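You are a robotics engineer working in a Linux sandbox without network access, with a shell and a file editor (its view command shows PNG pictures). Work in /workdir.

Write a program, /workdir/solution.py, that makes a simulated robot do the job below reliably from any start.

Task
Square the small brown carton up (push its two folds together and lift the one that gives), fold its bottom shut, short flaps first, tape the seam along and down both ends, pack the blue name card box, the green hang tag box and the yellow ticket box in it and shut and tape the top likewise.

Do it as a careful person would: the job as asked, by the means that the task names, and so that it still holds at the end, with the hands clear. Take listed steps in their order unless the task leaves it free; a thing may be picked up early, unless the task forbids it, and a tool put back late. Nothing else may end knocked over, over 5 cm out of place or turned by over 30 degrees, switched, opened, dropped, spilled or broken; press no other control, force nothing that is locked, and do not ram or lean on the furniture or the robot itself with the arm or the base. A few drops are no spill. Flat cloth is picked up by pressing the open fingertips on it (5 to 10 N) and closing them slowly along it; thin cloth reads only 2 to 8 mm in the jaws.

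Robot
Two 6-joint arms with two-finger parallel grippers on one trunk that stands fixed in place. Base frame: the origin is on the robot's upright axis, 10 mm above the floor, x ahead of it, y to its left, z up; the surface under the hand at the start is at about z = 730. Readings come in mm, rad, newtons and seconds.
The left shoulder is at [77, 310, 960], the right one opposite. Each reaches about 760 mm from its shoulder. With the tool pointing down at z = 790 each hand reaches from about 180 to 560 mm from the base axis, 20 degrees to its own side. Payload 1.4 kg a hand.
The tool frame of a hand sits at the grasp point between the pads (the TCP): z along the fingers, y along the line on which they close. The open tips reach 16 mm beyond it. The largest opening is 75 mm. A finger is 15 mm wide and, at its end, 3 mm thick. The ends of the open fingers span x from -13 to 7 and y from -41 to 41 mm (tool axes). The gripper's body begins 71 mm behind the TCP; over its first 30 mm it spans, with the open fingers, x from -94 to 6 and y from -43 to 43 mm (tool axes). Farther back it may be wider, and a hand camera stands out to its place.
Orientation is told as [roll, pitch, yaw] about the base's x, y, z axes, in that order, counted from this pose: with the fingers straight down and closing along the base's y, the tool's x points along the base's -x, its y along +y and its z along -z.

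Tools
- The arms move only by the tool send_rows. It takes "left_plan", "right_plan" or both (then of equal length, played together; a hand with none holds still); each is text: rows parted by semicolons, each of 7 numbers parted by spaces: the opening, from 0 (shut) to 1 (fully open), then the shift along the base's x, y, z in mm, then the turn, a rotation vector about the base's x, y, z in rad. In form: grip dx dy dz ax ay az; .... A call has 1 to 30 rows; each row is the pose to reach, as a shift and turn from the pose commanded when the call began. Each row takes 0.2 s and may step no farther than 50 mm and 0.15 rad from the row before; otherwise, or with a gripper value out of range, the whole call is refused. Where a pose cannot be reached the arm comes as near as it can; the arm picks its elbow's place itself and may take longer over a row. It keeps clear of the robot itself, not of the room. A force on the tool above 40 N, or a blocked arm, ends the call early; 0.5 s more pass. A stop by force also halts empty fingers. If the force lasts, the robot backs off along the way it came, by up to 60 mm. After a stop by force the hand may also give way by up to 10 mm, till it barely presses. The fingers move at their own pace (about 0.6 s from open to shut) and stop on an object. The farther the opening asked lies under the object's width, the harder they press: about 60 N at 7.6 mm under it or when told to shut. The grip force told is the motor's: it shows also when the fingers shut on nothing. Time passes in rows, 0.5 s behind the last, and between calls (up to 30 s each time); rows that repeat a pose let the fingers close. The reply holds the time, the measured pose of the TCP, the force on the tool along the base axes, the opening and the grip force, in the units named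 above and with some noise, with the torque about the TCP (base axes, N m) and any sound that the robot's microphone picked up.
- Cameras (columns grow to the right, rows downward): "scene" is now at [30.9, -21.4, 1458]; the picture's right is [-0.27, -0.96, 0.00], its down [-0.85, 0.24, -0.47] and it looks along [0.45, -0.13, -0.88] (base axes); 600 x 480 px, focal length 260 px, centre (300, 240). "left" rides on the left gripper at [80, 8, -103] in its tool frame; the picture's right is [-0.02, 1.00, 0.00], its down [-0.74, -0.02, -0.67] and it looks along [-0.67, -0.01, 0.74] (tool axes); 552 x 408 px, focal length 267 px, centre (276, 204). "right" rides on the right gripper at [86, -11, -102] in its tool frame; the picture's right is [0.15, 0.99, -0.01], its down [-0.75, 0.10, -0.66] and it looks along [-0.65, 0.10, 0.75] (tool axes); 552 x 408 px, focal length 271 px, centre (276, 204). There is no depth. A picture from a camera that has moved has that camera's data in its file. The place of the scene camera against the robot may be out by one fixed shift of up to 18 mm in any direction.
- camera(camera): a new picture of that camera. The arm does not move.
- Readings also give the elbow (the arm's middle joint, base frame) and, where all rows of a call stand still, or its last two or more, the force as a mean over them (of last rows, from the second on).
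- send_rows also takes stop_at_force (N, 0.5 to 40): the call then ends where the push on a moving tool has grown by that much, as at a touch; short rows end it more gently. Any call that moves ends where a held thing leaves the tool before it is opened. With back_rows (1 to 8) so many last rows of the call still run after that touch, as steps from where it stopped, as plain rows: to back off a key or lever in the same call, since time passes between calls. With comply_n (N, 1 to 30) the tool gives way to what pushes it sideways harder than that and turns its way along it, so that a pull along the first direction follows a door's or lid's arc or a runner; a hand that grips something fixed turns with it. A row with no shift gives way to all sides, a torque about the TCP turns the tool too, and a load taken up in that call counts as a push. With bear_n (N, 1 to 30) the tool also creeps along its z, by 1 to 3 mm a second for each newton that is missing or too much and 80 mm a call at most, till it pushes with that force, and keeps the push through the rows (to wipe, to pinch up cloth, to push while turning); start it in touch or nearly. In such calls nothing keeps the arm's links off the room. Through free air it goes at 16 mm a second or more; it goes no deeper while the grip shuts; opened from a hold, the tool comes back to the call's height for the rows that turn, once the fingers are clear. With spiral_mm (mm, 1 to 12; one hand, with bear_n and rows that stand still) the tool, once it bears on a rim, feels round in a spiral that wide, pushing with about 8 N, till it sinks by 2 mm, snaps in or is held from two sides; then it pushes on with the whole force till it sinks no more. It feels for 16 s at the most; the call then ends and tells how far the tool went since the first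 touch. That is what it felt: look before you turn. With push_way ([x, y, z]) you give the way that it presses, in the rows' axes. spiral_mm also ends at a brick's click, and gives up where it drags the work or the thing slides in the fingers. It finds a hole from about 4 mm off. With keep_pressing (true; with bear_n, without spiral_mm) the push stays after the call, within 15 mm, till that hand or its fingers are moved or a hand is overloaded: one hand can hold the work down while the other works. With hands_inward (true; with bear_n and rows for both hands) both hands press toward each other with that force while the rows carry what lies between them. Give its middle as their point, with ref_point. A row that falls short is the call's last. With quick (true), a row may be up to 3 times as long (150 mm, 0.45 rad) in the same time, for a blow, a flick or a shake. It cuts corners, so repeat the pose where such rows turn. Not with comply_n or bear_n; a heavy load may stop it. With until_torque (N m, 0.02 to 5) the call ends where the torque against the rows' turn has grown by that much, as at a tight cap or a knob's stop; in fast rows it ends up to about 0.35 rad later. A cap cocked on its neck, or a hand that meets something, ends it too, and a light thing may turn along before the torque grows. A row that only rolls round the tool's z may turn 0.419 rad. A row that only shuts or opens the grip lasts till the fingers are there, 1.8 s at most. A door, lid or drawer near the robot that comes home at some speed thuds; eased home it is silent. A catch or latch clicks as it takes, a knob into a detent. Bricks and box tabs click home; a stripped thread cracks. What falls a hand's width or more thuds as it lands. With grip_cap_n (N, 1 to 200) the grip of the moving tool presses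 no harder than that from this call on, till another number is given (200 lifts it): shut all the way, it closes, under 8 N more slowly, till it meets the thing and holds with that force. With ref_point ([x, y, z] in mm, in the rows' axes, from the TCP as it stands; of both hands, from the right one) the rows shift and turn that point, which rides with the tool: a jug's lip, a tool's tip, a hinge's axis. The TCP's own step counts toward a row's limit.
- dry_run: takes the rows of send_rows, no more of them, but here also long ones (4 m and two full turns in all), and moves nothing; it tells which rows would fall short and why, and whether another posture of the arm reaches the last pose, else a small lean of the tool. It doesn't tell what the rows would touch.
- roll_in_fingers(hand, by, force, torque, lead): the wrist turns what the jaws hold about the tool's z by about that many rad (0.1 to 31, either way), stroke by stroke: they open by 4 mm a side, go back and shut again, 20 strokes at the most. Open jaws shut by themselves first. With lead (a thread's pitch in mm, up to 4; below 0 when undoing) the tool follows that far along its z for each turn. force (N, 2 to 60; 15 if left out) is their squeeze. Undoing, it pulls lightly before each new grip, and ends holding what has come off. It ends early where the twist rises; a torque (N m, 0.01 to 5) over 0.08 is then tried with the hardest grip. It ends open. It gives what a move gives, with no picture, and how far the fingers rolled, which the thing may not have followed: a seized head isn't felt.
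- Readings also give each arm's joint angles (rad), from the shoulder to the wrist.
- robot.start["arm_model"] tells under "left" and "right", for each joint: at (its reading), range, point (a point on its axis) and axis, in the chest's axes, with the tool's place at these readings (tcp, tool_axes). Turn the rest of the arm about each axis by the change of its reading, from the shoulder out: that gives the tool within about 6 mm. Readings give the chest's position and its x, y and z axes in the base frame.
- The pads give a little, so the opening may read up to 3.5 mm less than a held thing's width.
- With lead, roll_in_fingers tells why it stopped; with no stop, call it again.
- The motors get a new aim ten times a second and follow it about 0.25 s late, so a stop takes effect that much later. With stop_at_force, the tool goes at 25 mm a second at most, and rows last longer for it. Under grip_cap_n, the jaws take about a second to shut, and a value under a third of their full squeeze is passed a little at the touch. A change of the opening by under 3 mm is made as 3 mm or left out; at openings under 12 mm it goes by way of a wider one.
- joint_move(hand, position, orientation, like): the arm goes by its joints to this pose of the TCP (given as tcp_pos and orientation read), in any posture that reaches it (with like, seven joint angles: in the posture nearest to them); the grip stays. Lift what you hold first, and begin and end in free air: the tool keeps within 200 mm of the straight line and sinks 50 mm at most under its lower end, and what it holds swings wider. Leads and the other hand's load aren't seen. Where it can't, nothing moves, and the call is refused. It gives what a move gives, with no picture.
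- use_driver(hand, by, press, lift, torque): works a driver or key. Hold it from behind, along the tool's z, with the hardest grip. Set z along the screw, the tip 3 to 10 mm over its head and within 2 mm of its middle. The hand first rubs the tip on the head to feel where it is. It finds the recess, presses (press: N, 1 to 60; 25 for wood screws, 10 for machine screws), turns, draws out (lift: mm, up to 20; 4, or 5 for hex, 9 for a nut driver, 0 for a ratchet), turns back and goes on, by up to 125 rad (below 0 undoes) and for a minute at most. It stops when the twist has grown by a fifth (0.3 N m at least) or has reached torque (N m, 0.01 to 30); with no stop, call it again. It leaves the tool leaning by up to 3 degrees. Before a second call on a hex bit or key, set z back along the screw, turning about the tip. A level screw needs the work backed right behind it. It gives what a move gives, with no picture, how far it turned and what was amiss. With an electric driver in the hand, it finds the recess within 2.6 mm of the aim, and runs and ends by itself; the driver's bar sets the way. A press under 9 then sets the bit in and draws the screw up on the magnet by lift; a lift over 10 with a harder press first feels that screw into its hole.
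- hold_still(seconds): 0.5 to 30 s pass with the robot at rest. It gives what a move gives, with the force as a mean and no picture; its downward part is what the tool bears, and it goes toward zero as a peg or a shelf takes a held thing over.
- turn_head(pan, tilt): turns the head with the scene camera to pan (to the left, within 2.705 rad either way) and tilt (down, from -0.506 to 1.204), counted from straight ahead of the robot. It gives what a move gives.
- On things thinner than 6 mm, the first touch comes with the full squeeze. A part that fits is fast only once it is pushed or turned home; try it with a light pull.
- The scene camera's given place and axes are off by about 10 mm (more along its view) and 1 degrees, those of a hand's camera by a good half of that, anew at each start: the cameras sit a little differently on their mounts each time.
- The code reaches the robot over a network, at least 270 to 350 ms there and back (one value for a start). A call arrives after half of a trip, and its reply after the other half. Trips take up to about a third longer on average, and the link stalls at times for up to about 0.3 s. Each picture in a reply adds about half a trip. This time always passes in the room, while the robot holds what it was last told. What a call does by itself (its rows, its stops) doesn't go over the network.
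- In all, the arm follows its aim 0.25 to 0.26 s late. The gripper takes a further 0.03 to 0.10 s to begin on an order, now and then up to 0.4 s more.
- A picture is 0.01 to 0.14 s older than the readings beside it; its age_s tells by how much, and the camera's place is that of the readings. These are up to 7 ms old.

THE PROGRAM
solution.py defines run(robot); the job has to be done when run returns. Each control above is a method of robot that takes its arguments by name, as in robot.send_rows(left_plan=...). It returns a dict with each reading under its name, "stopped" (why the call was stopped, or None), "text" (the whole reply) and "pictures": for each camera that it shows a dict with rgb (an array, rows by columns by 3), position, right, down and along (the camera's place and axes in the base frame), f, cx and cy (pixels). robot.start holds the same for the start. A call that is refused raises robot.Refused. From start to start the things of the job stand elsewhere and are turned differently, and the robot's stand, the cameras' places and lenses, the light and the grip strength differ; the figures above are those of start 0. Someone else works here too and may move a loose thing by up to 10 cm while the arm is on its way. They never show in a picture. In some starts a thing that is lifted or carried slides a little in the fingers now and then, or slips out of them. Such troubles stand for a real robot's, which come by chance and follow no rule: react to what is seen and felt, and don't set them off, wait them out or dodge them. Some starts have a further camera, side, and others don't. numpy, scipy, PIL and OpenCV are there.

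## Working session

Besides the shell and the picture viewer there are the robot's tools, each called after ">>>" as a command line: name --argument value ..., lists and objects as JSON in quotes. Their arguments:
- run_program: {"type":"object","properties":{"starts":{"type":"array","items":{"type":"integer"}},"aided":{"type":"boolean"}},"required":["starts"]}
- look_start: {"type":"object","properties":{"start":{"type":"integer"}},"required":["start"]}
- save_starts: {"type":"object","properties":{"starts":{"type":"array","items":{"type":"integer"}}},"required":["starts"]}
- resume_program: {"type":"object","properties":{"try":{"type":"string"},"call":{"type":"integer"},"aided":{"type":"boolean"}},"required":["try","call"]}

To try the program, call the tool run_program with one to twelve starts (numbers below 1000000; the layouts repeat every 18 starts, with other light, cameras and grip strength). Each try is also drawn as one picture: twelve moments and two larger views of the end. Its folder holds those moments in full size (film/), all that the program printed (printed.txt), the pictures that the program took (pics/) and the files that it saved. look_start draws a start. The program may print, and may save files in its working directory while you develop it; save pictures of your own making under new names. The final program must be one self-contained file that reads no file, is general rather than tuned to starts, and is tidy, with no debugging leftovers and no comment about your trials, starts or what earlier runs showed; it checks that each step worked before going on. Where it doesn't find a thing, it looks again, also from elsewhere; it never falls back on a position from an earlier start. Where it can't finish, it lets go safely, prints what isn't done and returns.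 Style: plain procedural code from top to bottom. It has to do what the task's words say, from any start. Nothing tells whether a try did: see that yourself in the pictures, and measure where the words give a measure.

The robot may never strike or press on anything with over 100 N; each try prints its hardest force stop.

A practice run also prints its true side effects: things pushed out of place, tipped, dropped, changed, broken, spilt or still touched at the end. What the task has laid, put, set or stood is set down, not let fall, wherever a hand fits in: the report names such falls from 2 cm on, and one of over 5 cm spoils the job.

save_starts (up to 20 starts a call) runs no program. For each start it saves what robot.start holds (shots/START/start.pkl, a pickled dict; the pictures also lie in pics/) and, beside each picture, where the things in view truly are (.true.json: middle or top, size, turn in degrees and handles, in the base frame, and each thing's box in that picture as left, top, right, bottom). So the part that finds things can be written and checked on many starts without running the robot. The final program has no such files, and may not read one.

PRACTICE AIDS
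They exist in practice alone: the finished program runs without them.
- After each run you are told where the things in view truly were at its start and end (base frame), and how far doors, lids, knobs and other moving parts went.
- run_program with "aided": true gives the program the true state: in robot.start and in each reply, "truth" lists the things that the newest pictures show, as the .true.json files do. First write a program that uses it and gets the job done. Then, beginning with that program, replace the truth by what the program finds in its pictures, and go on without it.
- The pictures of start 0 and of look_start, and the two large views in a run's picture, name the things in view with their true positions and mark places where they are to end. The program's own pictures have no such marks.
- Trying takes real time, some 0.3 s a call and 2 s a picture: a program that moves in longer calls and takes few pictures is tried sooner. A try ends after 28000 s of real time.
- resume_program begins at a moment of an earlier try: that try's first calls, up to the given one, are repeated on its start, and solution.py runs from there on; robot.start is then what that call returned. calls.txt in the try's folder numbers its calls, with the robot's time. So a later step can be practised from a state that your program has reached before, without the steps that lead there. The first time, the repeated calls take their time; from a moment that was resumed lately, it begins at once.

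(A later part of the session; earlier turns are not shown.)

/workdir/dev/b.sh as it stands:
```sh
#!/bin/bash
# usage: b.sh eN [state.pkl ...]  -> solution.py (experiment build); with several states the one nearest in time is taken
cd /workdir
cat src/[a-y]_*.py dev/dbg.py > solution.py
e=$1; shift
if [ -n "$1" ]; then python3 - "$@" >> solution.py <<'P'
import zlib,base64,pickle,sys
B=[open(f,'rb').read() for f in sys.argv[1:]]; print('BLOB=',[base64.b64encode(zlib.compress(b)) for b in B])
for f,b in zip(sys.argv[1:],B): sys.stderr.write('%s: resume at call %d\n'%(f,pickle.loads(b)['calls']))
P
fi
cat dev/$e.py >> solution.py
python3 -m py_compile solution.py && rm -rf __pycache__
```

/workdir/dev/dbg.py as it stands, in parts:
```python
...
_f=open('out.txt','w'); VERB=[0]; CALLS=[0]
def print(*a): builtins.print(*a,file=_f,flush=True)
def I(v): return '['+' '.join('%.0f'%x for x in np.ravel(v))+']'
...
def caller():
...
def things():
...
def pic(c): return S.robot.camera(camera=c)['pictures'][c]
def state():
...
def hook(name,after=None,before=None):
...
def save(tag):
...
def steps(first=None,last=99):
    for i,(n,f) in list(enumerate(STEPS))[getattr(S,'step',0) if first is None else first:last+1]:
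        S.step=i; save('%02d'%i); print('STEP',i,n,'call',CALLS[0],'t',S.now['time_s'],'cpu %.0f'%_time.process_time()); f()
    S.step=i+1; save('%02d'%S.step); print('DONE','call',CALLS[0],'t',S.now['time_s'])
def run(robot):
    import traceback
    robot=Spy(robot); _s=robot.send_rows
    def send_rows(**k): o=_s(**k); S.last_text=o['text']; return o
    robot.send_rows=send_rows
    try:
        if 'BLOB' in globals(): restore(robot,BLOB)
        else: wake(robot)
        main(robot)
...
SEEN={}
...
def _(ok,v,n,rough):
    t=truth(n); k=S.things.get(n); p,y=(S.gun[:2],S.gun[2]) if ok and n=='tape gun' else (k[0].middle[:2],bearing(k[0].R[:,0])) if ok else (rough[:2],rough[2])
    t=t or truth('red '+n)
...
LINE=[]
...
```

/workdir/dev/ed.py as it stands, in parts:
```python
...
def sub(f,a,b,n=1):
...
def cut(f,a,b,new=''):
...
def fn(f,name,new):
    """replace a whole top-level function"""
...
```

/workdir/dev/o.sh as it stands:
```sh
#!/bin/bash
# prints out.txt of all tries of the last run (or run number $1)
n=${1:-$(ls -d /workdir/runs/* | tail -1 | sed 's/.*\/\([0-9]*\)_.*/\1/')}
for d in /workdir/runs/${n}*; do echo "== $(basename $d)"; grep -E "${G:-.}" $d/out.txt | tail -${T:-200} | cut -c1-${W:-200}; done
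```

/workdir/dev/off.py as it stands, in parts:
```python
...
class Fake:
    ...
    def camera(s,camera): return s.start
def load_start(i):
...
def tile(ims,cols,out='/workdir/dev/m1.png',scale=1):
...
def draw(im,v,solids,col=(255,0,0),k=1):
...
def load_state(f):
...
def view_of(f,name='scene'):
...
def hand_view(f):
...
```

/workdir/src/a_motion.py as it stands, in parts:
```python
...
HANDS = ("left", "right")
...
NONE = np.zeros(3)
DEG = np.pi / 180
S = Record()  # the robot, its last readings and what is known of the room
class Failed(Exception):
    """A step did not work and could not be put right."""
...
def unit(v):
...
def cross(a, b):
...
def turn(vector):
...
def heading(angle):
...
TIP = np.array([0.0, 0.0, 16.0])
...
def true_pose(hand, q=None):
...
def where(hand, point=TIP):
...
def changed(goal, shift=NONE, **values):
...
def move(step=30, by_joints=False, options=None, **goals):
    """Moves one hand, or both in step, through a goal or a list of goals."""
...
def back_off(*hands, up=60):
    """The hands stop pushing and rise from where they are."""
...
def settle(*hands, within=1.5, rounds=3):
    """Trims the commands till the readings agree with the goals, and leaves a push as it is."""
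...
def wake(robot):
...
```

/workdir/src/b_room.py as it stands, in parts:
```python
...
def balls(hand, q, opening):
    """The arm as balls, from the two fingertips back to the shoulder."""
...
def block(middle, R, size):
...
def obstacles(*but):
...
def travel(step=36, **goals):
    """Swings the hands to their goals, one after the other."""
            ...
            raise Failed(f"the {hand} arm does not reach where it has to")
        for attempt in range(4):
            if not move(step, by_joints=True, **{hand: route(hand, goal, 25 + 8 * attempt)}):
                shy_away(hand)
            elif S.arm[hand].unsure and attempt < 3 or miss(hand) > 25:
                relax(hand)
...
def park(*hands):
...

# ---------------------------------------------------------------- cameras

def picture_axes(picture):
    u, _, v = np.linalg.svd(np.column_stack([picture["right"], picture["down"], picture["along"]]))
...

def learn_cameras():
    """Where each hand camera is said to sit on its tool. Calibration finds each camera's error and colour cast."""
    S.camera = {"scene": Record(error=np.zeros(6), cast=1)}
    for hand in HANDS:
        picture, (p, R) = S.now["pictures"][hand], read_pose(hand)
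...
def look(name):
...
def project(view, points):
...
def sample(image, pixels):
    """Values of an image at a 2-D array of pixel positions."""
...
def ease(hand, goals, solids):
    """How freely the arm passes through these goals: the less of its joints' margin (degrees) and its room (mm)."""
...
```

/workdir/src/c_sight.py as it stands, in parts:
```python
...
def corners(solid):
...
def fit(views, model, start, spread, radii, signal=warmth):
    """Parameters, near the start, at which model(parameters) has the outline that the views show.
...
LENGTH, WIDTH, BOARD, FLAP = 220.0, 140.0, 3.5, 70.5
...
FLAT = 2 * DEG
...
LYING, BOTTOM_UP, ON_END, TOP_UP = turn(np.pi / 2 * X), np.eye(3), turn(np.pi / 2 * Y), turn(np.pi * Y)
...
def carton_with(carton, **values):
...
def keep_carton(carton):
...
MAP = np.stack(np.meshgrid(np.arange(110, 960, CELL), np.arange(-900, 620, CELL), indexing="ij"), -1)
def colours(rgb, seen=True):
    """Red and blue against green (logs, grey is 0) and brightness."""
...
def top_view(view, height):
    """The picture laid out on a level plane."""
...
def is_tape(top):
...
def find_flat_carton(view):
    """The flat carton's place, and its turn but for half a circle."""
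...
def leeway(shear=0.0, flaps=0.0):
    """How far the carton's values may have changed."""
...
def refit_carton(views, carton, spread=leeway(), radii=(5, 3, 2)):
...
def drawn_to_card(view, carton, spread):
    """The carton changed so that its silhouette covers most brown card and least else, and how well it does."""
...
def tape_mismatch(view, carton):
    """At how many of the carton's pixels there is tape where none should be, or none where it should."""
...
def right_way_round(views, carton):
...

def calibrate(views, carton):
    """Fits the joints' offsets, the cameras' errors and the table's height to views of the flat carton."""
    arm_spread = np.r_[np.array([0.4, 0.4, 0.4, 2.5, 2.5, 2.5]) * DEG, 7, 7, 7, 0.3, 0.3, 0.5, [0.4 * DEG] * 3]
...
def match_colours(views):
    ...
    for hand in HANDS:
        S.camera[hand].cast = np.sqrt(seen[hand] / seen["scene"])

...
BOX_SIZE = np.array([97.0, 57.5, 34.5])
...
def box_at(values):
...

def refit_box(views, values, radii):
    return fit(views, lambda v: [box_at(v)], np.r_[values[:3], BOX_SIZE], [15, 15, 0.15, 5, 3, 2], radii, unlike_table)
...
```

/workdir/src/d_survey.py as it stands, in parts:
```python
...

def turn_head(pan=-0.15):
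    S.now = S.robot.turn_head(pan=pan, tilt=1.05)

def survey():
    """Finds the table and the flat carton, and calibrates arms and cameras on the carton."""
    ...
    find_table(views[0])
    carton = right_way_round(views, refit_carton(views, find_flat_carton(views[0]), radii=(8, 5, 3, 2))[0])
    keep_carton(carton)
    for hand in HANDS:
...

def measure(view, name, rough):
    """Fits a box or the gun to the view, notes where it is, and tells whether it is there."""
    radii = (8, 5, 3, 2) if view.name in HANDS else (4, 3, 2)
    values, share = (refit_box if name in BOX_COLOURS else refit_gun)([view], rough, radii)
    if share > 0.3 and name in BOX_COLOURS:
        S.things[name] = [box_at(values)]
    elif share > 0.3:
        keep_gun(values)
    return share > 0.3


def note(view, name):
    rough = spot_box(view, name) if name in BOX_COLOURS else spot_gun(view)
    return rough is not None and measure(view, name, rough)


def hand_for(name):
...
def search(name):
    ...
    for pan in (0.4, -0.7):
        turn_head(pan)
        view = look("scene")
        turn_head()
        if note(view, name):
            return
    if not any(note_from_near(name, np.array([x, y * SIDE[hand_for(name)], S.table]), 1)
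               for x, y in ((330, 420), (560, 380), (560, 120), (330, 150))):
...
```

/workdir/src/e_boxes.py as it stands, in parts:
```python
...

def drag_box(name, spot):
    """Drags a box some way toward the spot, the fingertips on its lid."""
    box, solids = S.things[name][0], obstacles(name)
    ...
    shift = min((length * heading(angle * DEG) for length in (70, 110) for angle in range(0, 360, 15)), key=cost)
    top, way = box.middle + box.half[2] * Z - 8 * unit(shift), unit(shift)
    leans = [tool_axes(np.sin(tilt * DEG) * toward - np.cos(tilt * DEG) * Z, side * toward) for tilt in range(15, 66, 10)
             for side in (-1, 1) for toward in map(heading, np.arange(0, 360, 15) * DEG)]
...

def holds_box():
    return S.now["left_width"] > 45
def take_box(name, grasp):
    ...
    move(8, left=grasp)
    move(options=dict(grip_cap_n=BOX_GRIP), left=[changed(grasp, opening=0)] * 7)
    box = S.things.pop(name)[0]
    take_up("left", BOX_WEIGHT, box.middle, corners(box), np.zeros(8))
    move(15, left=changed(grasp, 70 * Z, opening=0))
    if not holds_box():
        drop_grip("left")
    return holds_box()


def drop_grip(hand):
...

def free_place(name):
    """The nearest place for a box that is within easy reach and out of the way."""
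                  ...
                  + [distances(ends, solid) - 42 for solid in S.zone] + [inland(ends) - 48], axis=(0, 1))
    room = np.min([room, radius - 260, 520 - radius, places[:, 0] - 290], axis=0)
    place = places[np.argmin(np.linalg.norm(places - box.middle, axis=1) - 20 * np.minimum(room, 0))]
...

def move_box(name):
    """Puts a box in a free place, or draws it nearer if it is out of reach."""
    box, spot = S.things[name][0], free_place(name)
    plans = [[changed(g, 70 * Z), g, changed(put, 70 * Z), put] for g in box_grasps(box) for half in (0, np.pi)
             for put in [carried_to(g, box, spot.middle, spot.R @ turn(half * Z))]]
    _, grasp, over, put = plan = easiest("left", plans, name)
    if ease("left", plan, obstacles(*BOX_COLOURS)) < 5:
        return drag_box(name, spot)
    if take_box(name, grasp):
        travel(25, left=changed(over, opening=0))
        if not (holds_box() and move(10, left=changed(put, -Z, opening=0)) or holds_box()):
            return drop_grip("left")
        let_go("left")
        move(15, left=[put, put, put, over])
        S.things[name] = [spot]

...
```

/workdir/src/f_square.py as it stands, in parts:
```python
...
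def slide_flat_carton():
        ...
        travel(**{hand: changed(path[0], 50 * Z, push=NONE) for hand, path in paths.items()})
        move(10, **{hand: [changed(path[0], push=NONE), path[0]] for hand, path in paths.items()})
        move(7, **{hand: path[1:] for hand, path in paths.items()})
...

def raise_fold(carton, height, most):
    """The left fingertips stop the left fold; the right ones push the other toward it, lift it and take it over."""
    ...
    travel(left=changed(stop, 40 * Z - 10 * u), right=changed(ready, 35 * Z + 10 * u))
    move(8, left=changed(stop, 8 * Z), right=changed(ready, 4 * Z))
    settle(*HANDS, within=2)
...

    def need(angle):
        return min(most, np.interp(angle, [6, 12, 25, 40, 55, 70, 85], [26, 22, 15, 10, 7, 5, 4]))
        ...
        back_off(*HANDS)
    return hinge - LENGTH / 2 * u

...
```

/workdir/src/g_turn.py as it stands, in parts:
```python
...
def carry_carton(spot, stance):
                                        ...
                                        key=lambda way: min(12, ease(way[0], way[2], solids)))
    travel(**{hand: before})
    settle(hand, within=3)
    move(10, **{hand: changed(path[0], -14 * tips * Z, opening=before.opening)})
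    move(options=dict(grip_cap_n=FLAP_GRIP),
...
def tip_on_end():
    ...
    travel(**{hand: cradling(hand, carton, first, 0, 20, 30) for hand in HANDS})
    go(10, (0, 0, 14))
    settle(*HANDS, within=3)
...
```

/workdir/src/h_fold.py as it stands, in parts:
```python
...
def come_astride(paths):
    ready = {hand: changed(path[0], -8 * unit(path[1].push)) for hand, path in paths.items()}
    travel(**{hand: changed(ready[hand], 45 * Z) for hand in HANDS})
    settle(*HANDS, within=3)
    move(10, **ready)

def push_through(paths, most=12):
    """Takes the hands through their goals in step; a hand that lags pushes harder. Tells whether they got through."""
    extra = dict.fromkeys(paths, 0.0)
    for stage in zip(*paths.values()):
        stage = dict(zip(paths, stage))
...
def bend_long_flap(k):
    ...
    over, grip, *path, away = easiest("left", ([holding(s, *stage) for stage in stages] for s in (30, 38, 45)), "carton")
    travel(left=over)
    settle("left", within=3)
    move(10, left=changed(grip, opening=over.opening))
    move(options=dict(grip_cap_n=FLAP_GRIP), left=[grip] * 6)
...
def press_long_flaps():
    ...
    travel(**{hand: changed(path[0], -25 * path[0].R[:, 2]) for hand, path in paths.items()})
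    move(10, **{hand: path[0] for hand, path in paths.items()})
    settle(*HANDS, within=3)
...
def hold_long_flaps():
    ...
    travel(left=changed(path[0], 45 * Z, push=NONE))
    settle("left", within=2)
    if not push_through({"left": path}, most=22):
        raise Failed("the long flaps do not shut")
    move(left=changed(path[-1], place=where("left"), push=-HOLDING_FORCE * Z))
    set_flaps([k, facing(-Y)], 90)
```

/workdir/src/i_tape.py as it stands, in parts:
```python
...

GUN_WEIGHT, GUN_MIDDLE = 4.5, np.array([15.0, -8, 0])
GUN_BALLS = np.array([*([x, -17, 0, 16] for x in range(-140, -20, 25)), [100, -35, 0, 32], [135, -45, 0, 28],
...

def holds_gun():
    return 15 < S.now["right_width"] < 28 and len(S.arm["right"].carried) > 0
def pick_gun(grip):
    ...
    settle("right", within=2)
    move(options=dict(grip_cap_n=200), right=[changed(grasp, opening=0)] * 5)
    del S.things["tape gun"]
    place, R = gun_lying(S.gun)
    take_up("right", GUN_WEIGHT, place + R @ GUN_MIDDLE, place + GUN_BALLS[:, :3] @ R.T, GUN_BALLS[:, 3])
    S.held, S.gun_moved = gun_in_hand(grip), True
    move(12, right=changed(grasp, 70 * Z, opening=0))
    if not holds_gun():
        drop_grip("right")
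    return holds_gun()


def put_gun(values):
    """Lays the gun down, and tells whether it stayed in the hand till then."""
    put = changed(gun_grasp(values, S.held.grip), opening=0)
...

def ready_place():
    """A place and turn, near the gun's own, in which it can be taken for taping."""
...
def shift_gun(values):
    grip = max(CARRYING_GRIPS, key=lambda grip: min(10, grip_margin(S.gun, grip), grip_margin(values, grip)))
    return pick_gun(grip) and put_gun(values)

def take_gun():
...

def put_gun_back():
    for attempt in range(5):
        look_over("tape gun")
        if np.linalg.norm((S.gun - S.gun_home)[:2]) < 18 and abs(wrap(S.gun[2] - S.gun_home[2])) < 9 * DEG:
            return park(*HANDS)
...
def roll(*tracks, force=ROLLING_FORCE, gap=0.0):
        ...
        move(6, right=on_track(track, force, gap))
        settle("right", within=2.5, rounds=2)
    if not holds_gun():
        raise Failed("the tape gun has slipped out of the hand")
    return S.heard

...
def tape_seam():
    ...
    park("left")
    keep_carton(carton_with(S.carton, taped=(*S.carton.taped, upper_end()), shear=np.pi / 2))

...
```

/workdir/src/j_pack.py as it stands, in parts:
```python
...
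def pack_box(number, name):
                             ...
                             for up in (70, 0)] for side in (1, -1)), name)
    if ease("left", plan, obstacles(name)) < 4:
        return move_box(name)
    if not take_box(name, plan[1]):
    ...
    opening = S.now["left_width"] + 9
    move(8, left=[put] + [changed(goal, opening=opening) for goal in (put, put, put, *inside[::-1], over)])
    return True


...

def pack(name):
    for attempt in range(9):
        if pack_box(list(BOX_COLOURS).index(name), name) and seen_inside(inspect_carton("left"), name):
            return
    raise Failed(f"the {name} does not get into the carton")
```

```bash
cd /workdir && python3 - <<'EOF'
exec(open('/workdir/dev/ed.py').read())
fn('c','refit_box','''def refit_box(views, values, radii, size=BOX_SIZE):
    return fit(views, lambda v: [box_at(v)], np.r_[values[:3], size], np.r_[15, 15, 0.15, size / 19], radii, unlike_table)


def fit_tumbled_box(view, name):
    """Fits a box that may stand on any face. If it is on edge, its y points away from the coloured lid."""
    top = top_view(view, S.table + 35)
    amount = ndimage.gaussian_filter(1.0 * (top.seen & BOX_COLOURS[name](top)), 8) * (S.inland > 0)
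    if amount.max() < 0.15:
        return None, 0
    lid = MAP[np.unravel_index(amount.argmax(), amount.shape)]
    values, share = max((refit_box([view], np.r_[lid, yaw * DEG], (30, 22, 16, 10, 6, 4, 3, 2), BOX_SIZE[order])
                         for order in ([0, 1, 2], [0, 2, 1], [1, 2, 0]) for yaw in range(0, 180, 20)),
                        key=lambda found: found[1])
    values[2] += np.pi * (cross(heading(values[2]), np.r_[lid - values[:2], 0])[2] > 0)
    return values, share
''')
fn('d','measure','''def measure(view, name, rough):
    """Fits a box or the gun to the view, notes where it is, and tells whether it is there."""
    near, is_box = view.name in HANDS, name in BOX_COLOURS
    values, share, least = None, 0, 0.5 if near and is_box else 0.3
    if rough is not None:
        values, share = (refit_box if is_box else refit_gun)([view], rough, (8, 5, 3, 2) if near else (4, 3, 2))
    if share < least and near and is_box:
        values, share = fit_tumbled_box(view, name)
    if share < least:
        return False
    if is_box:
        S.things[name] = [box_at(values)]
    else:
        keep_gun(values)
    return True
''')
fn('d','note','''def note(view, name):
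    return measure(view, name, spot_box(view, name) if name in BOX_COLOURS else spot_gun(view))
''')
sub('/workdir/dev/dbg.py',"if ok else (rough[:2],rough[2])","if ok else (rough[:2],rough[2]) if rough is not None else (np.zeros(2),0)")
sub('e','''    """Drags a box some way toward the spot, the fingertips on its lid."""''','''    """With the fingertips on top of a box, drags it some way toward the spot, or lays it flat if it is on edge."""''')
sub('e','''    top, way = box.middle + box.half[2] * Z - 8 * unit(shift), unit(shift)
''','''    shift = shift if lies_flat(box) else 50 * box.R[:, 1]
    way = unit(shift)
    top = box.middle + box.half[2] * Z - (box.half[1] - 14) * (way @ box.R[:, 1]) * box.R[:, 1]
''')
sub('e','''def drag_box(''','''def lies_flat(box):
    return box.half[2] < box.half[1]


def drag_box(''')
sub('e','''    if ease("left", plan, obstacles(*BOX_COLOURS)) < 5:''','''    if not lies_flat(box) or ease("left", plan, obstacles(*BOX_COLOURS)) < 5:''')
sub('e','def free_place(name):','def free_place(name, farthest):')
sub('e','520 - radius','farthest - radius')
sub('e','def move_box(name):','def move_box(name, farthest=520):')
sub('e','S.things[name][0], free_place(name)','S.things[name][0], free_place(name, farthest)')
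sub('j','''    if ease("left", plan, obstacles(name)) < 4:
        return move_box(name)''','''    if not lies_flat(box) or ease("left", plan, obstacles(name)) < 4:
        return move_box(name, 450)''')
EOF
cat > dev/s22.py <<'EOF'
exec(open('dev/off.py').read())
import time
def prep(d,tag):
    load_state(d+'/state_01.pkl'); F=sorted(glob.glob(d+'/pics/*.png')); F=[f for f in F if not f.split('/')[-1].startswith('000')]
    match_colours([view_of(f) if 'scene' in f else hand_view(f) for f in F[:15]]); C={h:S.camera[h].cast for h in HANDS}
    load_state(d+f'/state_{tag}.pkl')
    for h in HANDS: S.camera[h].cast=C[h]
    return F
ims=[]
def test(f,name):
    v=view_of(f) if 'scene' in f else hand_view(f); t=time.time(); S.things.pop(name,0); ok=note(v,name); im=np.clip(v.rgb,0,255).astype(np.uint8).copy()
    b=S.things.get(name,[0])[0]
    print(f[-14:],ok,*([b.middle.round(),(2*b.half).round(),b.R[:,1].round(1)] if ok else []),'%.1fs'%(time.time()-t), fit_tumbled_box(v,name)[1] if v.name!='scene' else '')
    if ok: draw(im,v,[b])
    ims.append(im)
if __name__=='__main__':
    F=prep('runs/079_start55','crash')
    for f in F[-10:-1]: test(f,'blue name card box')
    F=prep('runs/079_start58','11')
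    for f in [f for f in F if 'left' in f][-2:]: test(f,'yellow ticket box')
    tile(ims[3:],4,scale=0.5)
EOF
python3 dev/s22.py
```

```text
/062_scene.png False 0.4s 
/064_scene.png False 0.4s 
/067_scene.png False 0.4s 
s/070_left.png True [618. 215. 765.] [97. 35. 58.] [-0.3 -0.9  0. ] 0.7s 0.625
s/073_left.png True [617. 235. 763.] [96. 34. 55.] [-0.6  0.8  0. ] 0.7s 0.7692307692307693
s/075_left.png False 0.7s 0.48148148148148145
s/078_left.png False 0.4s 0
/079_scene.png False 0.4s 
s/080_left.png False 0.4s 0
s/480_left.png True [350. 274. 759.] [99. 56. 34.] [-0.1 -1.   0. ] 0.4s 0.7333333333333333
s/490_left.png False 0.7s 0.36666666666666664
```

View /workdir/dev/m1.png

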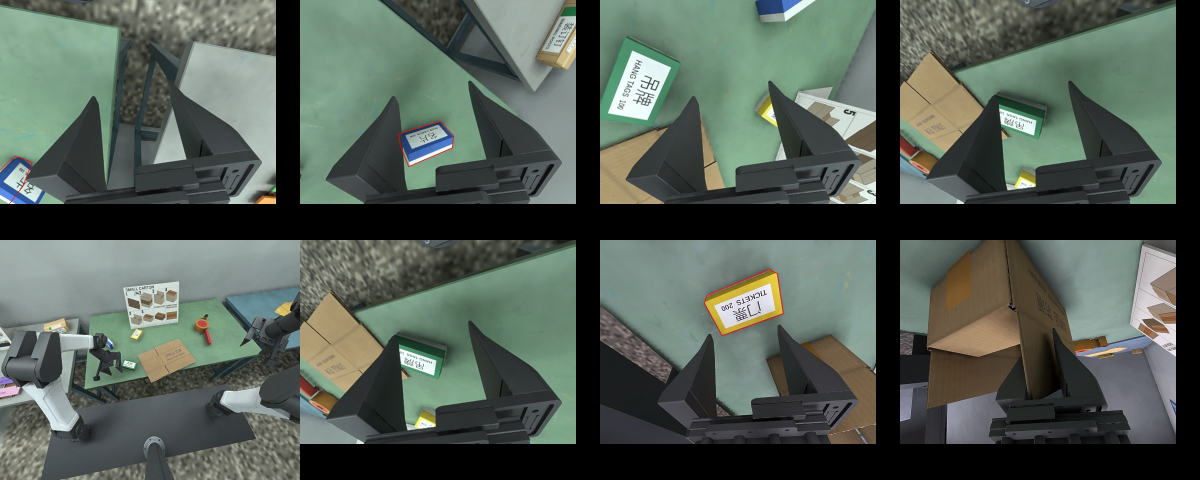

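```bash
cd /workdir && python3 - <<'EOF'
exec(open('/workdir/dev/ed.py').read())
sub('c','''    values[2] += np.pi * (cross(heading(values[2]), np.r_[lid - values[:2], 0])[2] > 0)
''','''    box = box_at(values)
    halves = box.middle + np.array([[[x, y, box.half[2]] for x in range(-20, 21, 5)] for y in (-9, 9)]) @ box.R.T
    values[2] += np.pi * BOX_COLOURS[name](colours(sample(view.rgb, project(view, halves)))).sum(1).argmax()
''')
sub('c','    lid = MAP[np.unravel','    place = MAP[np.unravel'); sub('c','np.r_[lid, yaw * DEG]','np.r_[place, yaw * DEG]')
EOF
python3 dev/s22.py | grep 073
grep -A12 "STEP 3" runs/079_start62/out.txt | cut -c1-220; grep -A12 "STEP 3" runs/079_start57/out.txt | cut -c1-220; for d in runs/07[6-9]_start* runs/068_start*; do echo -n "$d $(grep -c RAISE_FOLD $d/out.txt); "; done
```

```text
s/073_left.png True [617. 235. 763.] [96. 34. 55.] [ 0.6 -0.8  0. ] 0.7s 0.7692307692307693
STEP 3 squaring the carton up call 63 t 157.8 cpu 11
RAISE_FOLD 63
NOTE 81 raise_fold<square_up ['stopped in row 20 (right hand): the held thing left the tool; '] [3 21 109 40 39 17]
FAILED 84 Failed('the carton is not as it should be') locate_carton:1148<square_up:1422<steps:2205<main:2290<run:2215
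## 87 crash  sh=2
STEP 3 squaring the carton up call 96 t 240.8 cpu 14
RAISE_FOLD 96
NOTE 111 raise_fold<square_up ['stopped in row 14 (right hand): the held thing left the tool; '] [-20 50 99 15 -38 -19] [-11 49 88 59 56 -11]
SEE 115 LYING [404 -137] yaw -93 sh 3 0.62  | C[419 -68 740] y-92 t0 sh=2
SEE 116 LYING [404 -137] yaw -93 sh 3 0.65  | C[419 -68 740] y-92 t0 sh=2
SEE 124 LYING [415 -121] yaw -97 sh 3 0.68  | C[434 -52 740] y-96 t0 sh=2
RAISE_FOLD 124
SEE 146 LYING [427 -69] yaw -96 sh 80 0.59  | C[436 -57 740] y-96 t0
STEP 4 standing it bottom up call 146 t 375.8 cpu 17
CARRY_CARTON 146
SEE 156 BOTTOM_UP [418 12] yaw -91 sh 79 0.64  | C[352 26 855] y-89 t90 sh=80
STEP 5 folding the short bottom flaps call 156 t 408.8 cpu 18
## 173 pushed True [-1 1 -0][1 2 -4] [-4 -0 -2][1 -2 -4] C[351 16 855] y-90 t90 ft=2 lb=147 sh=87
runs/076_start54 1; runs/076_start55 1; runs/076_start56 1; runs/076_start57 1; runs/076_start58 1; runs/076_start59 1; runs/076_start60 1; runs/076_start61 2; runs/076_start62 1; runs/077_start57 0; runs/078_start57 0; runs/079_start54 1; runs/079_start55 0; runs/079_start56 1; runs/079_start57 2; runs/079_start58 1; runs/079_start59 1; runs/079_start60 1; runs/079_start61 1; runs/079_start62 1; runs/068_start36 1; runs/068_start37 1; runs/068_start38 1; runs/068_start39 1; runs/068_start41 1; runs/068_start44 1; 
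```

```bash
cd /workdir && python3 - <<'EOF'
exec(open('/workdir/dev/ed.py').read())
sub('f','''def raise_fold(carton, height, most):''','''def fold_gives(carton, hinge, angle):
    """Tells whether the carton has opened as its fold was lifted by this angle, or has only tilted up as a whole."""
    view, u = look("scene"), heading(carton.yaw)
    opened = carton_with(carton, shear=angle, place=hinge - (LENGTH - WIDTH * np.cos(angle)) / 2 * u)
    tilted = carton_with(opened, shear=FLAT, stance=turn(-angle * WIDTH / (LENGTH + WIDTH) * Y) @ LYING)
    return refit_carton([view], opened, leeway(0.03))[1] > refit_carton([view], tilted)[1]


def raise_fold(carton, height, most):''')
cut('f','''    def need(angle):''','''    return hinge - LENGTH''','''    def arc(*angles):
        return go(*((angle, min(most, np.interp(angle, [6, 12, 25, 40, 55, 70, 85], [25, 21, 15, 10, 7, 5, 4])),
                     np.interp(angle, [60, 85], [0, 5])) for angle in angles))

    if start < 5 and not (go((2, 8), (4.5, 16), (6, most - 2), (7.5, most)) and arc(10, 15, 19)
                          and fold_gives(carton, hinge, 19 * DEG)):
        go((10, 10), (3, 4), (2, 0))
        move(8, right=changed(ready, 25 * u + 10 * Z))
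        back_off(*HANDS)
    elif arc(*(angle for angle in (19, 25, 40, 55, 70, 85) if angle > min(start, 80))):
        move(10, left=[stop, changed(stop, 15 * Z - 20 * u), changed(stop, 120 * Z - 120 * u)])
        move(7, right=[squeeze(a, 1, 6)[1] for a in range(95, 136, 10)])
        move(7, right=[squeeze(a, 0, down)[1] for a, down in ((115, 3), (100, 1), (88, 0))]
             + [changed(pusher(88, pitch), 40 * u + 30 * Z)])
    else:
        move(8, right=changed(S.arm["right"].goal, 45 * u, push=NONE))
        back_off(*HANDS)
''')
EOF
cat >> dev/dbg.py <<'EOF'
def _(r,c,hinge,a):
    v=SEEN['scene']; u=heading(c.yaw); o=carton_with(c,shear=a,place=hinge-(LENGTH-WIDTH*np.cos(a))/2*u); t=carton_with(o,shear=FLAT,stance=turn(-a*WIDTH/(LENGTH+WIDTH)*Y)@LYING)
    print('GIVES',CALLS[0],r,'%.2f %.2f'%(refit_carton([v],o,leeway(0.03))[1],refit_carton([v],t)[1]),'span %.1f'%np.linalg.norm(where('left')-where('right',TIP+[0,-12,0])),'z',I([where('left')[2]-S.table,where('right',TIP+[0,-12,0])[2]-hinge[2]]),state())
hook('fold_gives',_)
EOF
tail -22 dev/dbg.py | head -18 | cut -c1-200
cat > dev/e44.py <<'EOF'
def main(robot):
    hook('fold_gives',lambda *a: (pic('left'),pic('right')))
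    steps(3,3)
EOF
dev/b.sh e44 runs/079_start62/state_03.pkl
```

```text
def flush(tag): print('  '+tag,CALLS[0],' '.join(LINE),'|',state(),gun_slip()); LINE.clear()
hook('roll',lambda r,*t,**k: k.get('force',6)>0 and rep('f' if k.get('force',6)<3 else ''))
hook('cut_tape',lambda r,t: flush('cut'))
hook('land',lambda r,*a: flush('land %s'%r)); hook('tape_top',lambda r,*a: flush('top'))
hook('shut_and_tape',lambda r: S.robot.truth and ends()); STEPS=[(n,globals().get(getattr(f,'__name__',''),f)) for n,f in STEPS]
def ends():
    c=S.carton; u=heading(wrap(c.yaw,np.pi)); h=165 if upper_end()==BOTTOM else 98; ims=[]
    for sgn in (1,-1):
        t=c.place+sgn*113*u+(S.table+h-20)*Z; solids=obstacles(); oa=laden_at('right')
        def goal(v): 
            R=chain('left',[-0.5,0,np.pi/2,*v[:3]])[1]; d=unit(R@S.camera['left'].axes@[v[3],v[4],1]); return aim(t-v[5]*d,R,OPEN,point=S.camera['left'].place),d
        def score(v):
            g,d=goal(v); q=posture('left',g); return min(0,joint_margin(q)-0.1)*10+min(0,clearance('left',q,OPEN,solids,oa)-25)/10-sgn*d@u+min(0,-d[2]-0.5)*2
        v=best_by_trial(score,[0,-1.4,-2,-.8,-.6,130],[2.6,1.4,2,.8,-.1,260]); g,d=goal(v); print(d,score(v))
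        travel(left=goal_at('left',posture('left',g),OPEN)); w=look('left'); side=cross(Z,u)
        for o,a,n in ((t+20*Z-sgn*125*u,sgn*u,125),(t+20*Z,-Z,100)):
            A,B=np.meshgrid(np.arange(0,n,.4),np.arange(-60,60,.4)); im=sample(w.rgb,project(w,o+A[...,None]*a+B[...,None]*side)); ims.append(im*170/np.percentile(im,95))
    cv2.imwrite('ends_%d.png'%CALLS[0],np.clip(np.hstack([ims[1][:,::-1],ims[0][:,::-1],ims[2],ims[3]]),0,255).astype(np.uint8)[...,::-1]); park('left')runs/079_start62/state_03.pkl: resume at call 63
```

>>> resume_program --try "079_start62" --call 63 --aided true

```text
start 62: the program ran to its end; ended at 226 s after 24 calls; force stops 0; side effects: none; picture: runs/092_start62/film.png
truly, at the start (base frame, mm): small brown carton middle [371.0, -106.0, 740.0], turned -82.0 degrees; blue name card box middle [249.0, 232.0, 756.0], turned -115.0 degrees; small brown carton inside top [332.0, -112.0, 811.0], turned -82.0 degrees; green hang tag box middle [436.0, 98.0, 756.0], turned 95.0 degrees; yellow ticket box middle [438.0, 277.0, 756.0], turned 11.0 degrees; small brown carton left bottom flap middle [288.0, -77.0, 746.0], turned to 0.0 degrees (shut 90.0, open 0.0); small brown carton front bottom flap middle [290.0, -118.0, 740.0], turned to 0.0 degrees (shut 90.0, open 0.0); small brown carton left wall middle [365.0, -66.0, 746.0], turned to 2.0 degrees (shut 90.0, open 0.0); small brown carton back bottom flap middle [310.0, -256.0, 749.0], turned to 0.0 degrees (shut 90.0, open 0.0); small brown carton left top flap middle [442.0, -55.0, 746.0], turned to 0.0 degrees (shut 90.0, open 0.0); small brown carton back wall middle [391.0, -244.0, 749.0], turned to 178.0 degrees (shut 90.0, open 0.0); small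 brown carton front top flap middle [451.0, -94.0, 740.0], turned to 0.0 degrees (shut 90.0, open 0.0); small brown carton back top flap middle [471.0, -233.0, 749.0], turned to 0.0 degrees (shut 90.0, open 0.0); leaflet middle [681.0, -78.0, 871.0], turned -79.0 degrees
truly, at the end (base frame, mm): small brown carton middle [409.0, -88.0, 740.0], turned -101.0 degrees; blue name card box middle [249.0, 232.0, 756.0], turned -115.0 degrees; green hang tag box middle [578.0, 207.0, 756.0], turned 170.0 degrees; yellow ticket box middle [438.0, 277.0, 756.0], turned 11.0 degrees; red tape gun middle [468.0, -506.0, 767.0], turned 16.0 degrees; small brown carton right bottom flap middle [309.0, -192.0, 811.0], turned to -0.0 degrees (shut 90.0, open 0.0); small brown carton back bottom flap middle [325.0, -91.0, 882.0], turned to 0.0 degrees (shut 90.0, open 0.0); small brown carton back wall middle [405.0, -107.0, 882.0], turned to 98.3 degrees (shut 90.0, open 0.0)
truly, parts that move: small brown carton left bottom flap turns from 90 (shut) to 0 (open) degrees: 0 at the start, 0 to 0 on the way, 0 at the end; small brown carton front bottom flap turns from 90 (shut) to 0 (open) degrees: 0 at the start, 0 to 0 on the way, 0 at the end; small brown carton left wall turns from 90 (shut) to 0 (open) degrees: 2 at the start, 2 to 135 on the way, 81.7 at the end; small brown carton back bottom flap turns from 90 (shut) to 0 (open) degrees: 0 at the start, 0 to 0 on the way, 0 at the end; small brown carton left top flap turns from 90 (shut) to 0 (open) degrees: 0 at the start, 0 to 0 on the way, -0 at the end; small brown carton back wall turns from 90 (shut) to 0 (open) degrees: 178 at the start, 45 to 178 on the way, 98.3 at the end; small brown carton front top flap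 turns from 90 (shut) to 0 (open) degrees: 0 at the start, 0 to 0 on the way, 0 at the end; small brown carton back top flap turns from 90 (shut) to 0 (open) degrees: 0 at the start, 0 to 0 on the way, -0 at the end
```

```bash
cd /workdir && dev/o.sh
```

```text
== 092_start62
STEP 3 squaring the carton up call 63 t 157.8 cpu 0
RAISE_FOLD 63
GIVES 77 True 0.76 0.39 span 345.8 z [1 50] C[411 -68 740] y-101 t0 sh=19
SEE 87 LYING [408 -91] yaw -101 sh 80 0.66  | C[409 -88 740] y-101 t0 sh=82
DONE call 87 t 225.1
```

```bash
cd /workdir && cat > dev/s23.py <<'EOF'
exec(open('dev/off.py').read())
import os
for d in sorted(glob.glob('runs/%s_start*'%(sys.argv[1] if len(sys.argv)>1 else '*'))):
    if not os.path.exists(d+'/state_01.pkl') or not os.path.exists(d+'/state_00.pkl'): continue
    n=int(d.split('start')[1]); T=load_start(n%18); load_state(d+'/state_01.pkl'); o=[]
    txt=open(d+'/out.txt').read()
    for name in [*BOX_COLOURS,'tape gun']:
        t=T.get(name) or T.get('red '+name); p=S.gun[:2] if name=='tape gun' else S.things[name][0].middle[:2]
        m=re.findall(r'meas \d+ . %s ok \S+ \[(\S+) (\S+)\]'%name.split()[0],txt)[:2]
        o.append('%s %s|%s'%(name[0],'%.0f'%np.linalg.norm(p-t['centre'][:2]) if t else '?',','.join('%.0f'%np.linalg.norm(np.array(x,float)-p) for x in m)))
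    m=re.search(r'SEE \d+ LYING \[(\S+) (\S+)\]',txt); t=T.get('small brown carton')
    print(d[5:],*o,'C %s|%s'%('%.0f'%np.linalg.norm((S.carton.place-70*heading(S.carton.yaw))[:2]-t['centre'][:2]) if t else '?','%.0f'%np.linalg.norm(np.array(m.groups(),float)-S.carton.place[:2]) if m else ''),re.findall(r'CAL \S+',txt))
EOF
python3 dev/s23.py
```

```text
068_start36 b 3|3,6 g 5| y 4|3,5 t ?|4,4 C ?|0 ['CAL 0.55']
068_start37 b 11| g 6|2,4 y 11| t ?|2,3 C ?|1 ['CAL 0.52']
068_start38 b 6|6,7 g 4|6,6 y 5|7,8 t ?| C 4|1 ['CAL 0.55']
068_start39 b 2|5,5 g 1|5,7 y 4| t ?|5,7 C 8|1 ['CAL 0.42']
068_start41 b 8|7,3 g 7|5,2 y 7|1,2 t ?|4,3 C 3|0 ['CAL 0.48']
068_start44 b 7| g 9|7,8 y 8| t ?| C 7|0 ['CAL 0.53']
076_start54 b 2|6,7 g 4| y 2|5,8 t ?| C ?|0 ['CAL 0.52']
076_start55 b 18| g 8|2,2 y 14| t ?| C ?|1 ['CAL 0.47']
076_start56 b 6|9,7 g 6|8,7 y 6|6,9 t ?| C 5|0 ['CAL 0.57']
076_start57 b 5|4,3 g 4|3,7 y 7| t ?| C 10|0 ['CAL 0.48']
076_start58 b 9| g 9|8,6 y 6|6,4 t ?| C 4|1 ['CAL 0.48']
076_start59 b 5|5,3 g 5|4,1 y 4|2,3 t ?| C 3|1 ['CAL 0.55']
076_start60 b 1|5,3 g 2|7,3 y 1|3,4 t ?| C 5|0 ['CAL 0.54']
076_start61 b 6|1,4 g 4|4,6 y 2|4 t ?| C 7|0 ['CAL 0.54']
076_start62 b 9| g 7|10,10 y 10| t ?| C 6|1 ['CAL 0.50']
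079_start54 b 2|7,9 g 5| y 2|4,7 t ?|4,5 C ?|0 ['CAL 0.49']
079_start55 b 15|2 g 7| y 13| t ?| C ?| ['CAL 0.49']
079_start56 b 6|6,6 g 5|5,5 y 10|10,12 t ?|2,2 C 5|0 ['CAL 0.57']
079_start57 b 4|5,3 g 4|4,7 y 6| t ?|7,9 C 11|1 ['CAL 0.47']
079_start58 b 8|7,114 g 4|1,3 y 5|4,1 t ?|9,8 C 4|0 ['CAL 0.47']
079_start59 b 6|6,4 g 5|4,1 y 5|5,3 t ?|3,5 C 3|1 ['CAL 0.55']
079_start60 b 1|5,3 g 2|6,2 y 1|4,4 t ?|4,6 C 5|1 ['CAL 0.54']
079_start61 b 6|2,1 g 4|9,5 y 3|10 t ?|1,1 C 7|0 ['CAL 0.60']
079_start62 b 10| g 11|7,7 y 13| t ?| C 6|0 ['CAL 0.53']
```

```bash
cd /workdir && python3 - <<'EOF'
exec(open('/workdir/dev/ed.py').read())
# carrying: shared by boxes and gun
fn('e','take_up',''); fn('e','let_go',''); fn('e','holds_box',''); fn('e','drop_grip','')
sub('b','''        for attempt in range(4):
            if not move(step''','''        for attempt in range(4):
            if not carries(hand):
                unload(hand)
            if not move(step''')
sub('b','''

# ---------------------------------------------------------------- cameras''','''

# ---------------------------------------------------------------- carrying

HELD_WIDTH = {"left": (45, 68), "right": (15, 28)}  # a box, the tape gun's handle


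def carries(hand):
    low, high = HELD_WIDTH[hand]
    return len(S.arm[hand].carried) > 0 and low < S.now[hand + "_width"] < high


def unload(hand):
    S.arm[hand].load, S.arm[hand].carried = (0.0, NONE), np.zeros((0, 4))


def take_up(hand, grip, weight, middle, places, radii):
    """Grips and lifts a thing, whose shape is given as balls. Tells whether the hand has it."""
    arm = S.arm[hand]
    arm.taken_at = arm.goal
    move(options=dict(grip_cap_n=grip), **{hand: [changed(arm.goal, opening=0)] * 7})
    p, R = true_pose(hand)
    arm.load, arm.carried = (weight, (middle - p) @ R), np.c_[(places - p) @ R, radii]
    move(12, **{hand: changed(arm.goal, 70 * Z)})
    if not carries(hand):
        unload(hand)
        move(12, **{hand: [changed(arm.goal, opening=arm.taken_at.opening)] * 3 + [changed(arm.taken_at, 70 * Z)]})
    return carries(hand)


def set_down(hand, put):
    """Lays down what the hand carries, unless it slips out on the way."""
    travel(22, **{hand: changed(put, 65 * Z, opening=0)})
    settle(hand, within=3)
    if carries(hand):
        move(8, **{hand: changed(put, -Z, opening=0)})
    unload(hand)
    here = S.arm[hand].goal
    move(12, **{hand: [here] + [changed(here, opening=put.opening)] * 3 + [changed(put, 70 * Z)]})


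def free_hands():
    """Each hand stops pressing, lays what it carries back where that was taken, and goes out of the way."""
    for hand in HANDS[::-1]:
        goal = S.arm[hand].goal
        here = changed(goal, place=where(hand, goal.point), push=NONE, opening=0 if carries(hand) else max(goal.opening, 25))
        away = -20 * unit(goal.push) if goal.push.any() else NONE
        move(10, **{hand: [here, here, changed(here, away), changed(here, away + 45 * Z)]})
        if carries(hand):
            set_down(hand, S.arm[hand].taken_at)
        park(hand)


# ---------------------------------------------------------------- cameras''')
cut('e','''    move(options=dict(grip_cap_n=BOX_GRIP)''','''def free_place''','''    box = S.things.pop(name)[0]
    return take_up("left", BOX_GRIP, BOX_WEIGHT, box.middle, corners(box), np.zeros(8))


''')
cut('e','''        travel(25, left=changed(over''','''        S.things[name] = [spot]''','''        set_down("left", put)
''')
sub('e','_, grasp, over, put = plan','_, grasp, _, put = plan')
sub('j','''        return False
    foot''','''        return
    foot''')
sub('j','''    if not holds_box():
        drop_grip("left")
        return True
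    settle("left", within=2)
''','''    settle("left", within=2)
    if not carries("left"):
        return
''')
sub('j','let_go("left")','unload("left")'); sub('j',''', over)])
    return True
''',''', over)])
''')
fn('j','pack','''def pack(name):
    for attempt in range(10):
        if name not in S.things and seen_inside(inspect_carton("left"), name):
            return
        pack_box(list(BOX_COLOURS).index(name), name)
    raise Failed(f"the {name} does not get into the carton")
''')
fn('i','holds_gun','')
cut('i','''    move(options=dict(grip_cap_n=200)''','''def ready_place''','''    del S.things["tape gun"]
    S.held, S.gun_moved = gun_in_hand(grip), True
    place, R = gun_lying(S.gun)
    return take_up("right", GUN_GRIP, GUN_WEIGHT, place + R @ GUN_MIDDLE, place + GUN_BALLS[:, :3] @ R.T, GUN_BALLS[:, 3])


def put_gun(values):
    set_down("right", gun_grasp(values, S.held.grip))
    keep_gun(values)


''')
sub('i','GUN_WEIGHT, GUN_MIDDLE = 4.5,','GUN_GRIP, GUN_WEIGHT, GUN_MIDDLE = 200, 4.5,')
sub('i','''    return pick_gun(grip) and put_gun(values)''','''    if pick_gun(grip):
        put_gun(values)''')
sub('i','''        settle("right", within=2.5, rounds=2)
    if not holds_gun():
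        raise Failed("the tape gun has slipped out of the hand")
''','''        if not carries("right"):
            raise Failed("the tape gun has slipped out of the hand")
        settle("right", within=2.5, rounds=2)
''')
fn('i','shut_and_tape','''def taped_share():
    """The share of the seam on which the scene camera sees tape."""
    along = heading(S.carton.yaw)
    points = np.array([[S.carton.place + (S.table + SEAM_HEIGHT[upper_end()]) * Z + x * along + y * cross(Z, along)
                        for y in (-4, 4)] for x in range(-100, 101, 10)])
    view = look("scene")
    return is_tape(colours(sample(view.rgb, project(view, points)).mean(1))).mean()


def shut_and_tape():
    bring_carton(S.taping[upper_end()], S.carton.stance, 2.2)
    take_gun()
    hold_long_flaps()
    tape_seam()
    put_gun(S.gun)
    locate_carton([S.carton])
    if taped_share() < 0.0:
        raise Failed("no tape is seen on the seam")
''')
sub('i','taped=(*S.carton.taped, upper_end())','taped={*S.carton.taped, upper_end()}')
sub('d','''    if share < least:
        return False''','''    if share < least or np.linalg.norm(values[:2] - S.carton.place[:2]) < 90:
        return False''')
fn('d','locate_carton','''def likeliest_carton(view, guesses, spread):
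    rough = [drawn_to_card(view, guess, spread) for guess in guesses]
    return max(((*refit_carton([view], carton, spread), covered) for carton, covered in rough),
               key=lambda found: (2 + found[1]) * (found[2] - 2 * tape_mismatch(view, found[0])))[:2]


def locate_carton(guesses, **freedom):
    """With the arms out of the way, finds which of the guesses the carton is like, and where it is.

    If it is like none, the head turns and looks for it in any turn and on any face."""
    park(*HANDS)
    spread = leeway(**freedom)
    carton, share = likeliest_carton(look("scene"), [carton_with(guess, yaw=guess.yaw + change * DEG)
                                                     for guess in guesses for change in (0, -25, 25)], spread)
    for pan in (0.15, -0.45):
        if share < 0.35:
            stances = (LYING, ON_END, BOTTOM_UP, TOP_UP) if guesses[0].shear > 0.5 else (LYING,)
            anyhow = [carton_with(guesses[0], yaw=yaw * DEG, stance=stance) for stance in stances for yaw in range(0, 360, 30)]
            carton, share = max((carton, share), likeliest_carton(look_aside(pan), anyhow, spread), key=lambda found: found[1])
    if share < 0.3:
        raise Failed("the carton is not found")
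    keep_carton(carton)
    return carton


def check_carton():
    """Before the hands come down on the carton, it has to be still in its place."""
    carton, share = refit_carton([look("scene")], S.carton)
    S.checked = share, np.linalg.norm(carton.place - S.carton.place)
    if share < 0.1 or np.linalg.norm(carton.place - S.carton.place) > 15:
        raise Failed("the carton has been moved")
''')
sub('d','''        turn_head(pan)
        view = look("scene")
        turn_head()
        if note(view, name):
            return
    if not any(''','''        if note(look_aside(pan), name):
            return
    if not any(''')
sub('d','''def survey():''','''def look_aside(pan):
    turn_head(pan)
    view = look("scene")
    turn_head()
    return view


def survey():''')
sub('d','''    learn_cameras()
    S.table, S.gun_moved = 740.0, False
    S.things = {"leaflet": [block([720, -200, 870], np.eye(3), [200, 900, 270])]}
''','')
sub('d','''    carton = right_way_round(views, refit_carton(views, find_flat_carton(views[0]), radii=(8, 5, 3, 2))[0])
''','''    carton = find_flat_carton(views[0]) or find_flat_carton(look_aside(0.3)) or find_flat_carton(look_aside(-0.6))
    if not carton:
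        raise Failed("the flat carton is not found")
    carton = right_way_round(views, refit_carton(views, carton, radii=(8, 5, 3, 2))[0])
''')
sub('d','''    calibrate(views, carton)
    match''','''    check_carton()
    if calibrate(views, carton) < 0.25:
        raise Failed("the cameras do not agree")
    match''')
sub('f','''        move(10, **{hand: [changed(path[0], push=NONE), path[0]]''','''        check_carton()
        move(10, **{hand: [changed(path[0], push=NONE), path[0]]''')
sub('f','''    move(8, left=changed(stop, 8 * Z)''','''    check_carton()
    move(8, left=changed(stop, 8 * Z)''')
sub('g','''    travel(**{hand: before})
''','''    travel(**{hand: before})
    check_carton()
''')
sub('g','''    go(10, (0, 0, 14))''','''    check_carton()
    go(10, (0, 0, 14))''')
sub('h','''45 * Z) for hand in HANDS})
''','''45 * Z) for hand in HANDS})
    check_carton()
''')
sub('h','''    travel(left=over)
''','''    travel(left=over)
    check_carton()
''')
sub('h','''    move(10, **{hand: path[0] for hand, path in paths.items()})''','''    check_carton()
    move(10, **{hand: path[0] for hand, path in paths.items()})''')
sub('h','''    settle("left", within=2)
    if not push_through''','''    check_carton()
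    settle("left", within=2)
    if not push_through''')
sub('j','''    settle("left", within=2)
    if not carries''','''    check_carton()
    settle("left", within=2)
    if not carries''')
sub('h','''a hand that lags pushes harder. Tells whether they got through."""''','''a hand that lags pushes harder.

    Tells whether they got through, and still feel the flaps at the end."""''')
sub('h','''            return False
    return True


def spread''','''            return False
    S.extra = [1 + extra[hand] / np.linalg.norm(goal.push) for hand, goal in stage.items()]
    return all(extra[hand] > -0.85 * np.linalg.norm(goal.push) for hand, goal in stage.items())


def spread''')
open('src/m_run.py','a').write('''

def look_afresh():
    """After trouble: long flaps that were held shut may have sprung open, and things may lie elsewhere."""
    held = flap_angle(0) > 80
    locate_carton([S.carton] + [with_flaps(S.carton, upper_end(), [0, 2], 50)] * held, shear=0.04)
    view = look("scene")
    for name in ("tape gun", *BOX_COLOURS):
        note(view, name)


def carry_out(name, step):
    """Does one step, and begins it anew after trouble. Tells whether it got done."""
    for attempt in range(4):
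        try:
            if attempt:
                free_hands()
            if attempt and step is not survey:
                look_afresh()
            step()
            return True
        except Exception as trouble:
            print(f"Trouble with {name}: {trouble}")
    return False


def run(robot):
    wake(robot)
    learn_cameras()
    expect_room()
    for number, (name, step) in enumerate(STEPS):
        if not carry_out(name, step):
            with suppress(Exception):
                free_hands()
                put_gun_back()
            print("Not done: " + ", ".join(name for name, _ in STEPS[number:]))
            return
    print("The carton is packed, and taped at the bottom and the top.")
''')
sub('m','* held,','* int(held),')
sub('d','''def turn_head(''','''def expect_room():
    """Till they are seen, the arms keep clear of where the table and its leaflet may be."""
    S.table, S.gun_moved = 740.0, False
    S.things = {"leaflet": [block([720, -200, 870], np.eye(3), [200, 900, 270])]}


def turn_head(''')
sub('i','''def put_gun_back():
    for attempt in range(5):
        look_over("tape gun")
        if np.linalg.norm''','''def put_gun_back():
    for attempt in range(5):
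        look_over("tape gun")
        if not S.gun_moved or np.linalg.norm''')
D='/workdir/dev/dbg.py'
sub(D,"def print(*a): builtins.print(*a,file=_f,flush=True)","""import traceback
def print(*a):
    if a and str(a[0]).startswith('Trouble'):
        e=sys.exc_info()[1]; a=('TROUBLE',CALLS[0],repr(e),'<'.join('%s:%d'%(x.name,x.lineno) for x in traceback.extract_tb(e.__traceback__)[::-1] if x.name!='g'),' '.join(LINE)); LINE.clear(); save('trouble%d'%CALLS[0]); pic('scene')
    builtins.print(*a,file=_f,flush=True)""")
sub(D,"_time.process_time()); f()","_time.process_time())\n        if not carry_out(n,f): raise Failed(n)")
sub(D,"else: wake(robot)","else: wake(robot); learn_cameras(); expect_room()")
open(D,'a').write('''hook('check_carton',lambda r: print('  check',CALLS[0],caller().split('<')[-1],'%.2f %.0f'%S.checked))
hook('taped_share',lambda r: print('TAPED %.2f'%r))
hook('push_through',lambda r,*a,**k: print('  extra',caller().split('<')[-1],np.array(getattr(S,'extra',0))))
''')
EOF
grep -n "holds_box\|holds_gun\|let_go\|drop_grip" src/*.py dev/dbg.py; cat dev/full.py; python3 -m pyflakes --version 2>/dev/null
```

```text
def main(robot): steps()
```

```bash
cd /workdir && python3 - <<'EOF'
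exec(open('/workdir/dev/ed.py').read())
sub('b','''    move(12, **{hand: changed(arm.goal, 70 * Z)})
''','''    if carries(hand):
        move(12, **{hand: changed(arm.goal, 70 * Z)})
''')
sub('c','S.camera[hand].cast = np.sqrt','S.camera[hand].cast *= np.sqrt')
EOF
cat > dev/names.py <<'EOF'
"""reports undefined and unused global names of a build"""
import ast,builtins,sys,glob
s=''.join(open(f).read() for f in sorted(glob.glob('/workdir/src/*.py'))); t=ast.parse(s)
loads=[n.id for n in ast.walk(t) if isinstance(n,ast.Name) and isinstance(n.ctx,ast.Load)]
import symtable
top=symtable.symtable(s,'x','exec'); G={x.get_name() for x in top.get_symbols() if x.is_assigned() or x.is_imported() or x.is_namespace()}
def walk(tb):
    for x in tb.get_symbols():
        if x.is_global() and x.is_referenced() and x.get_name() not in G and not hasattr(builtins,x.get_name()): print('undefined',x.get_name(),'in',tb.get_name())
    for c in tb.get_children(): walk(c)
walk(top); print('unused',sorted(G-set(loads)-{'run'}), 'lines',s.count('\n'),'longest',max(map(len,s.split('\n'))))
for f in ast.walk(t):
    if isinstance(f,ast.FunctionDef):
        L={n.id for n in ast.walk(f) if isinstance(n,ast.Name) and isinstance(n.ctx,ast.Load)}
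        u=({n.id for n in ast.walk(f) if isinstance(n,ast.Name) and isinstance(n.ctx,ast.Store)}|{a.arg for a in f.args.args})-L-{'_','attempt'}
        if u: print('unused in',f.name,u)
EOF
python3 dev/names.py
cat > dev/e44.py <<'EOF'
def main(robot):
    global raise_fold
    f=raise_fold; H=[1.0,14.0]
    def raise_fold(c,h,m): return f(c,H.pop(0) if H else h,m)
    steps(3,4)
EOF
dev/b.sh e44 runs/079_start62/state_03.pkl
```

```text
unused ['least_squares'] lines 2290 longest 129
unused in own_weight {'p'}
unused in slide_flat_carton {'stroke'}runs/079_start62/state_03.pkl: resume at call 63
```

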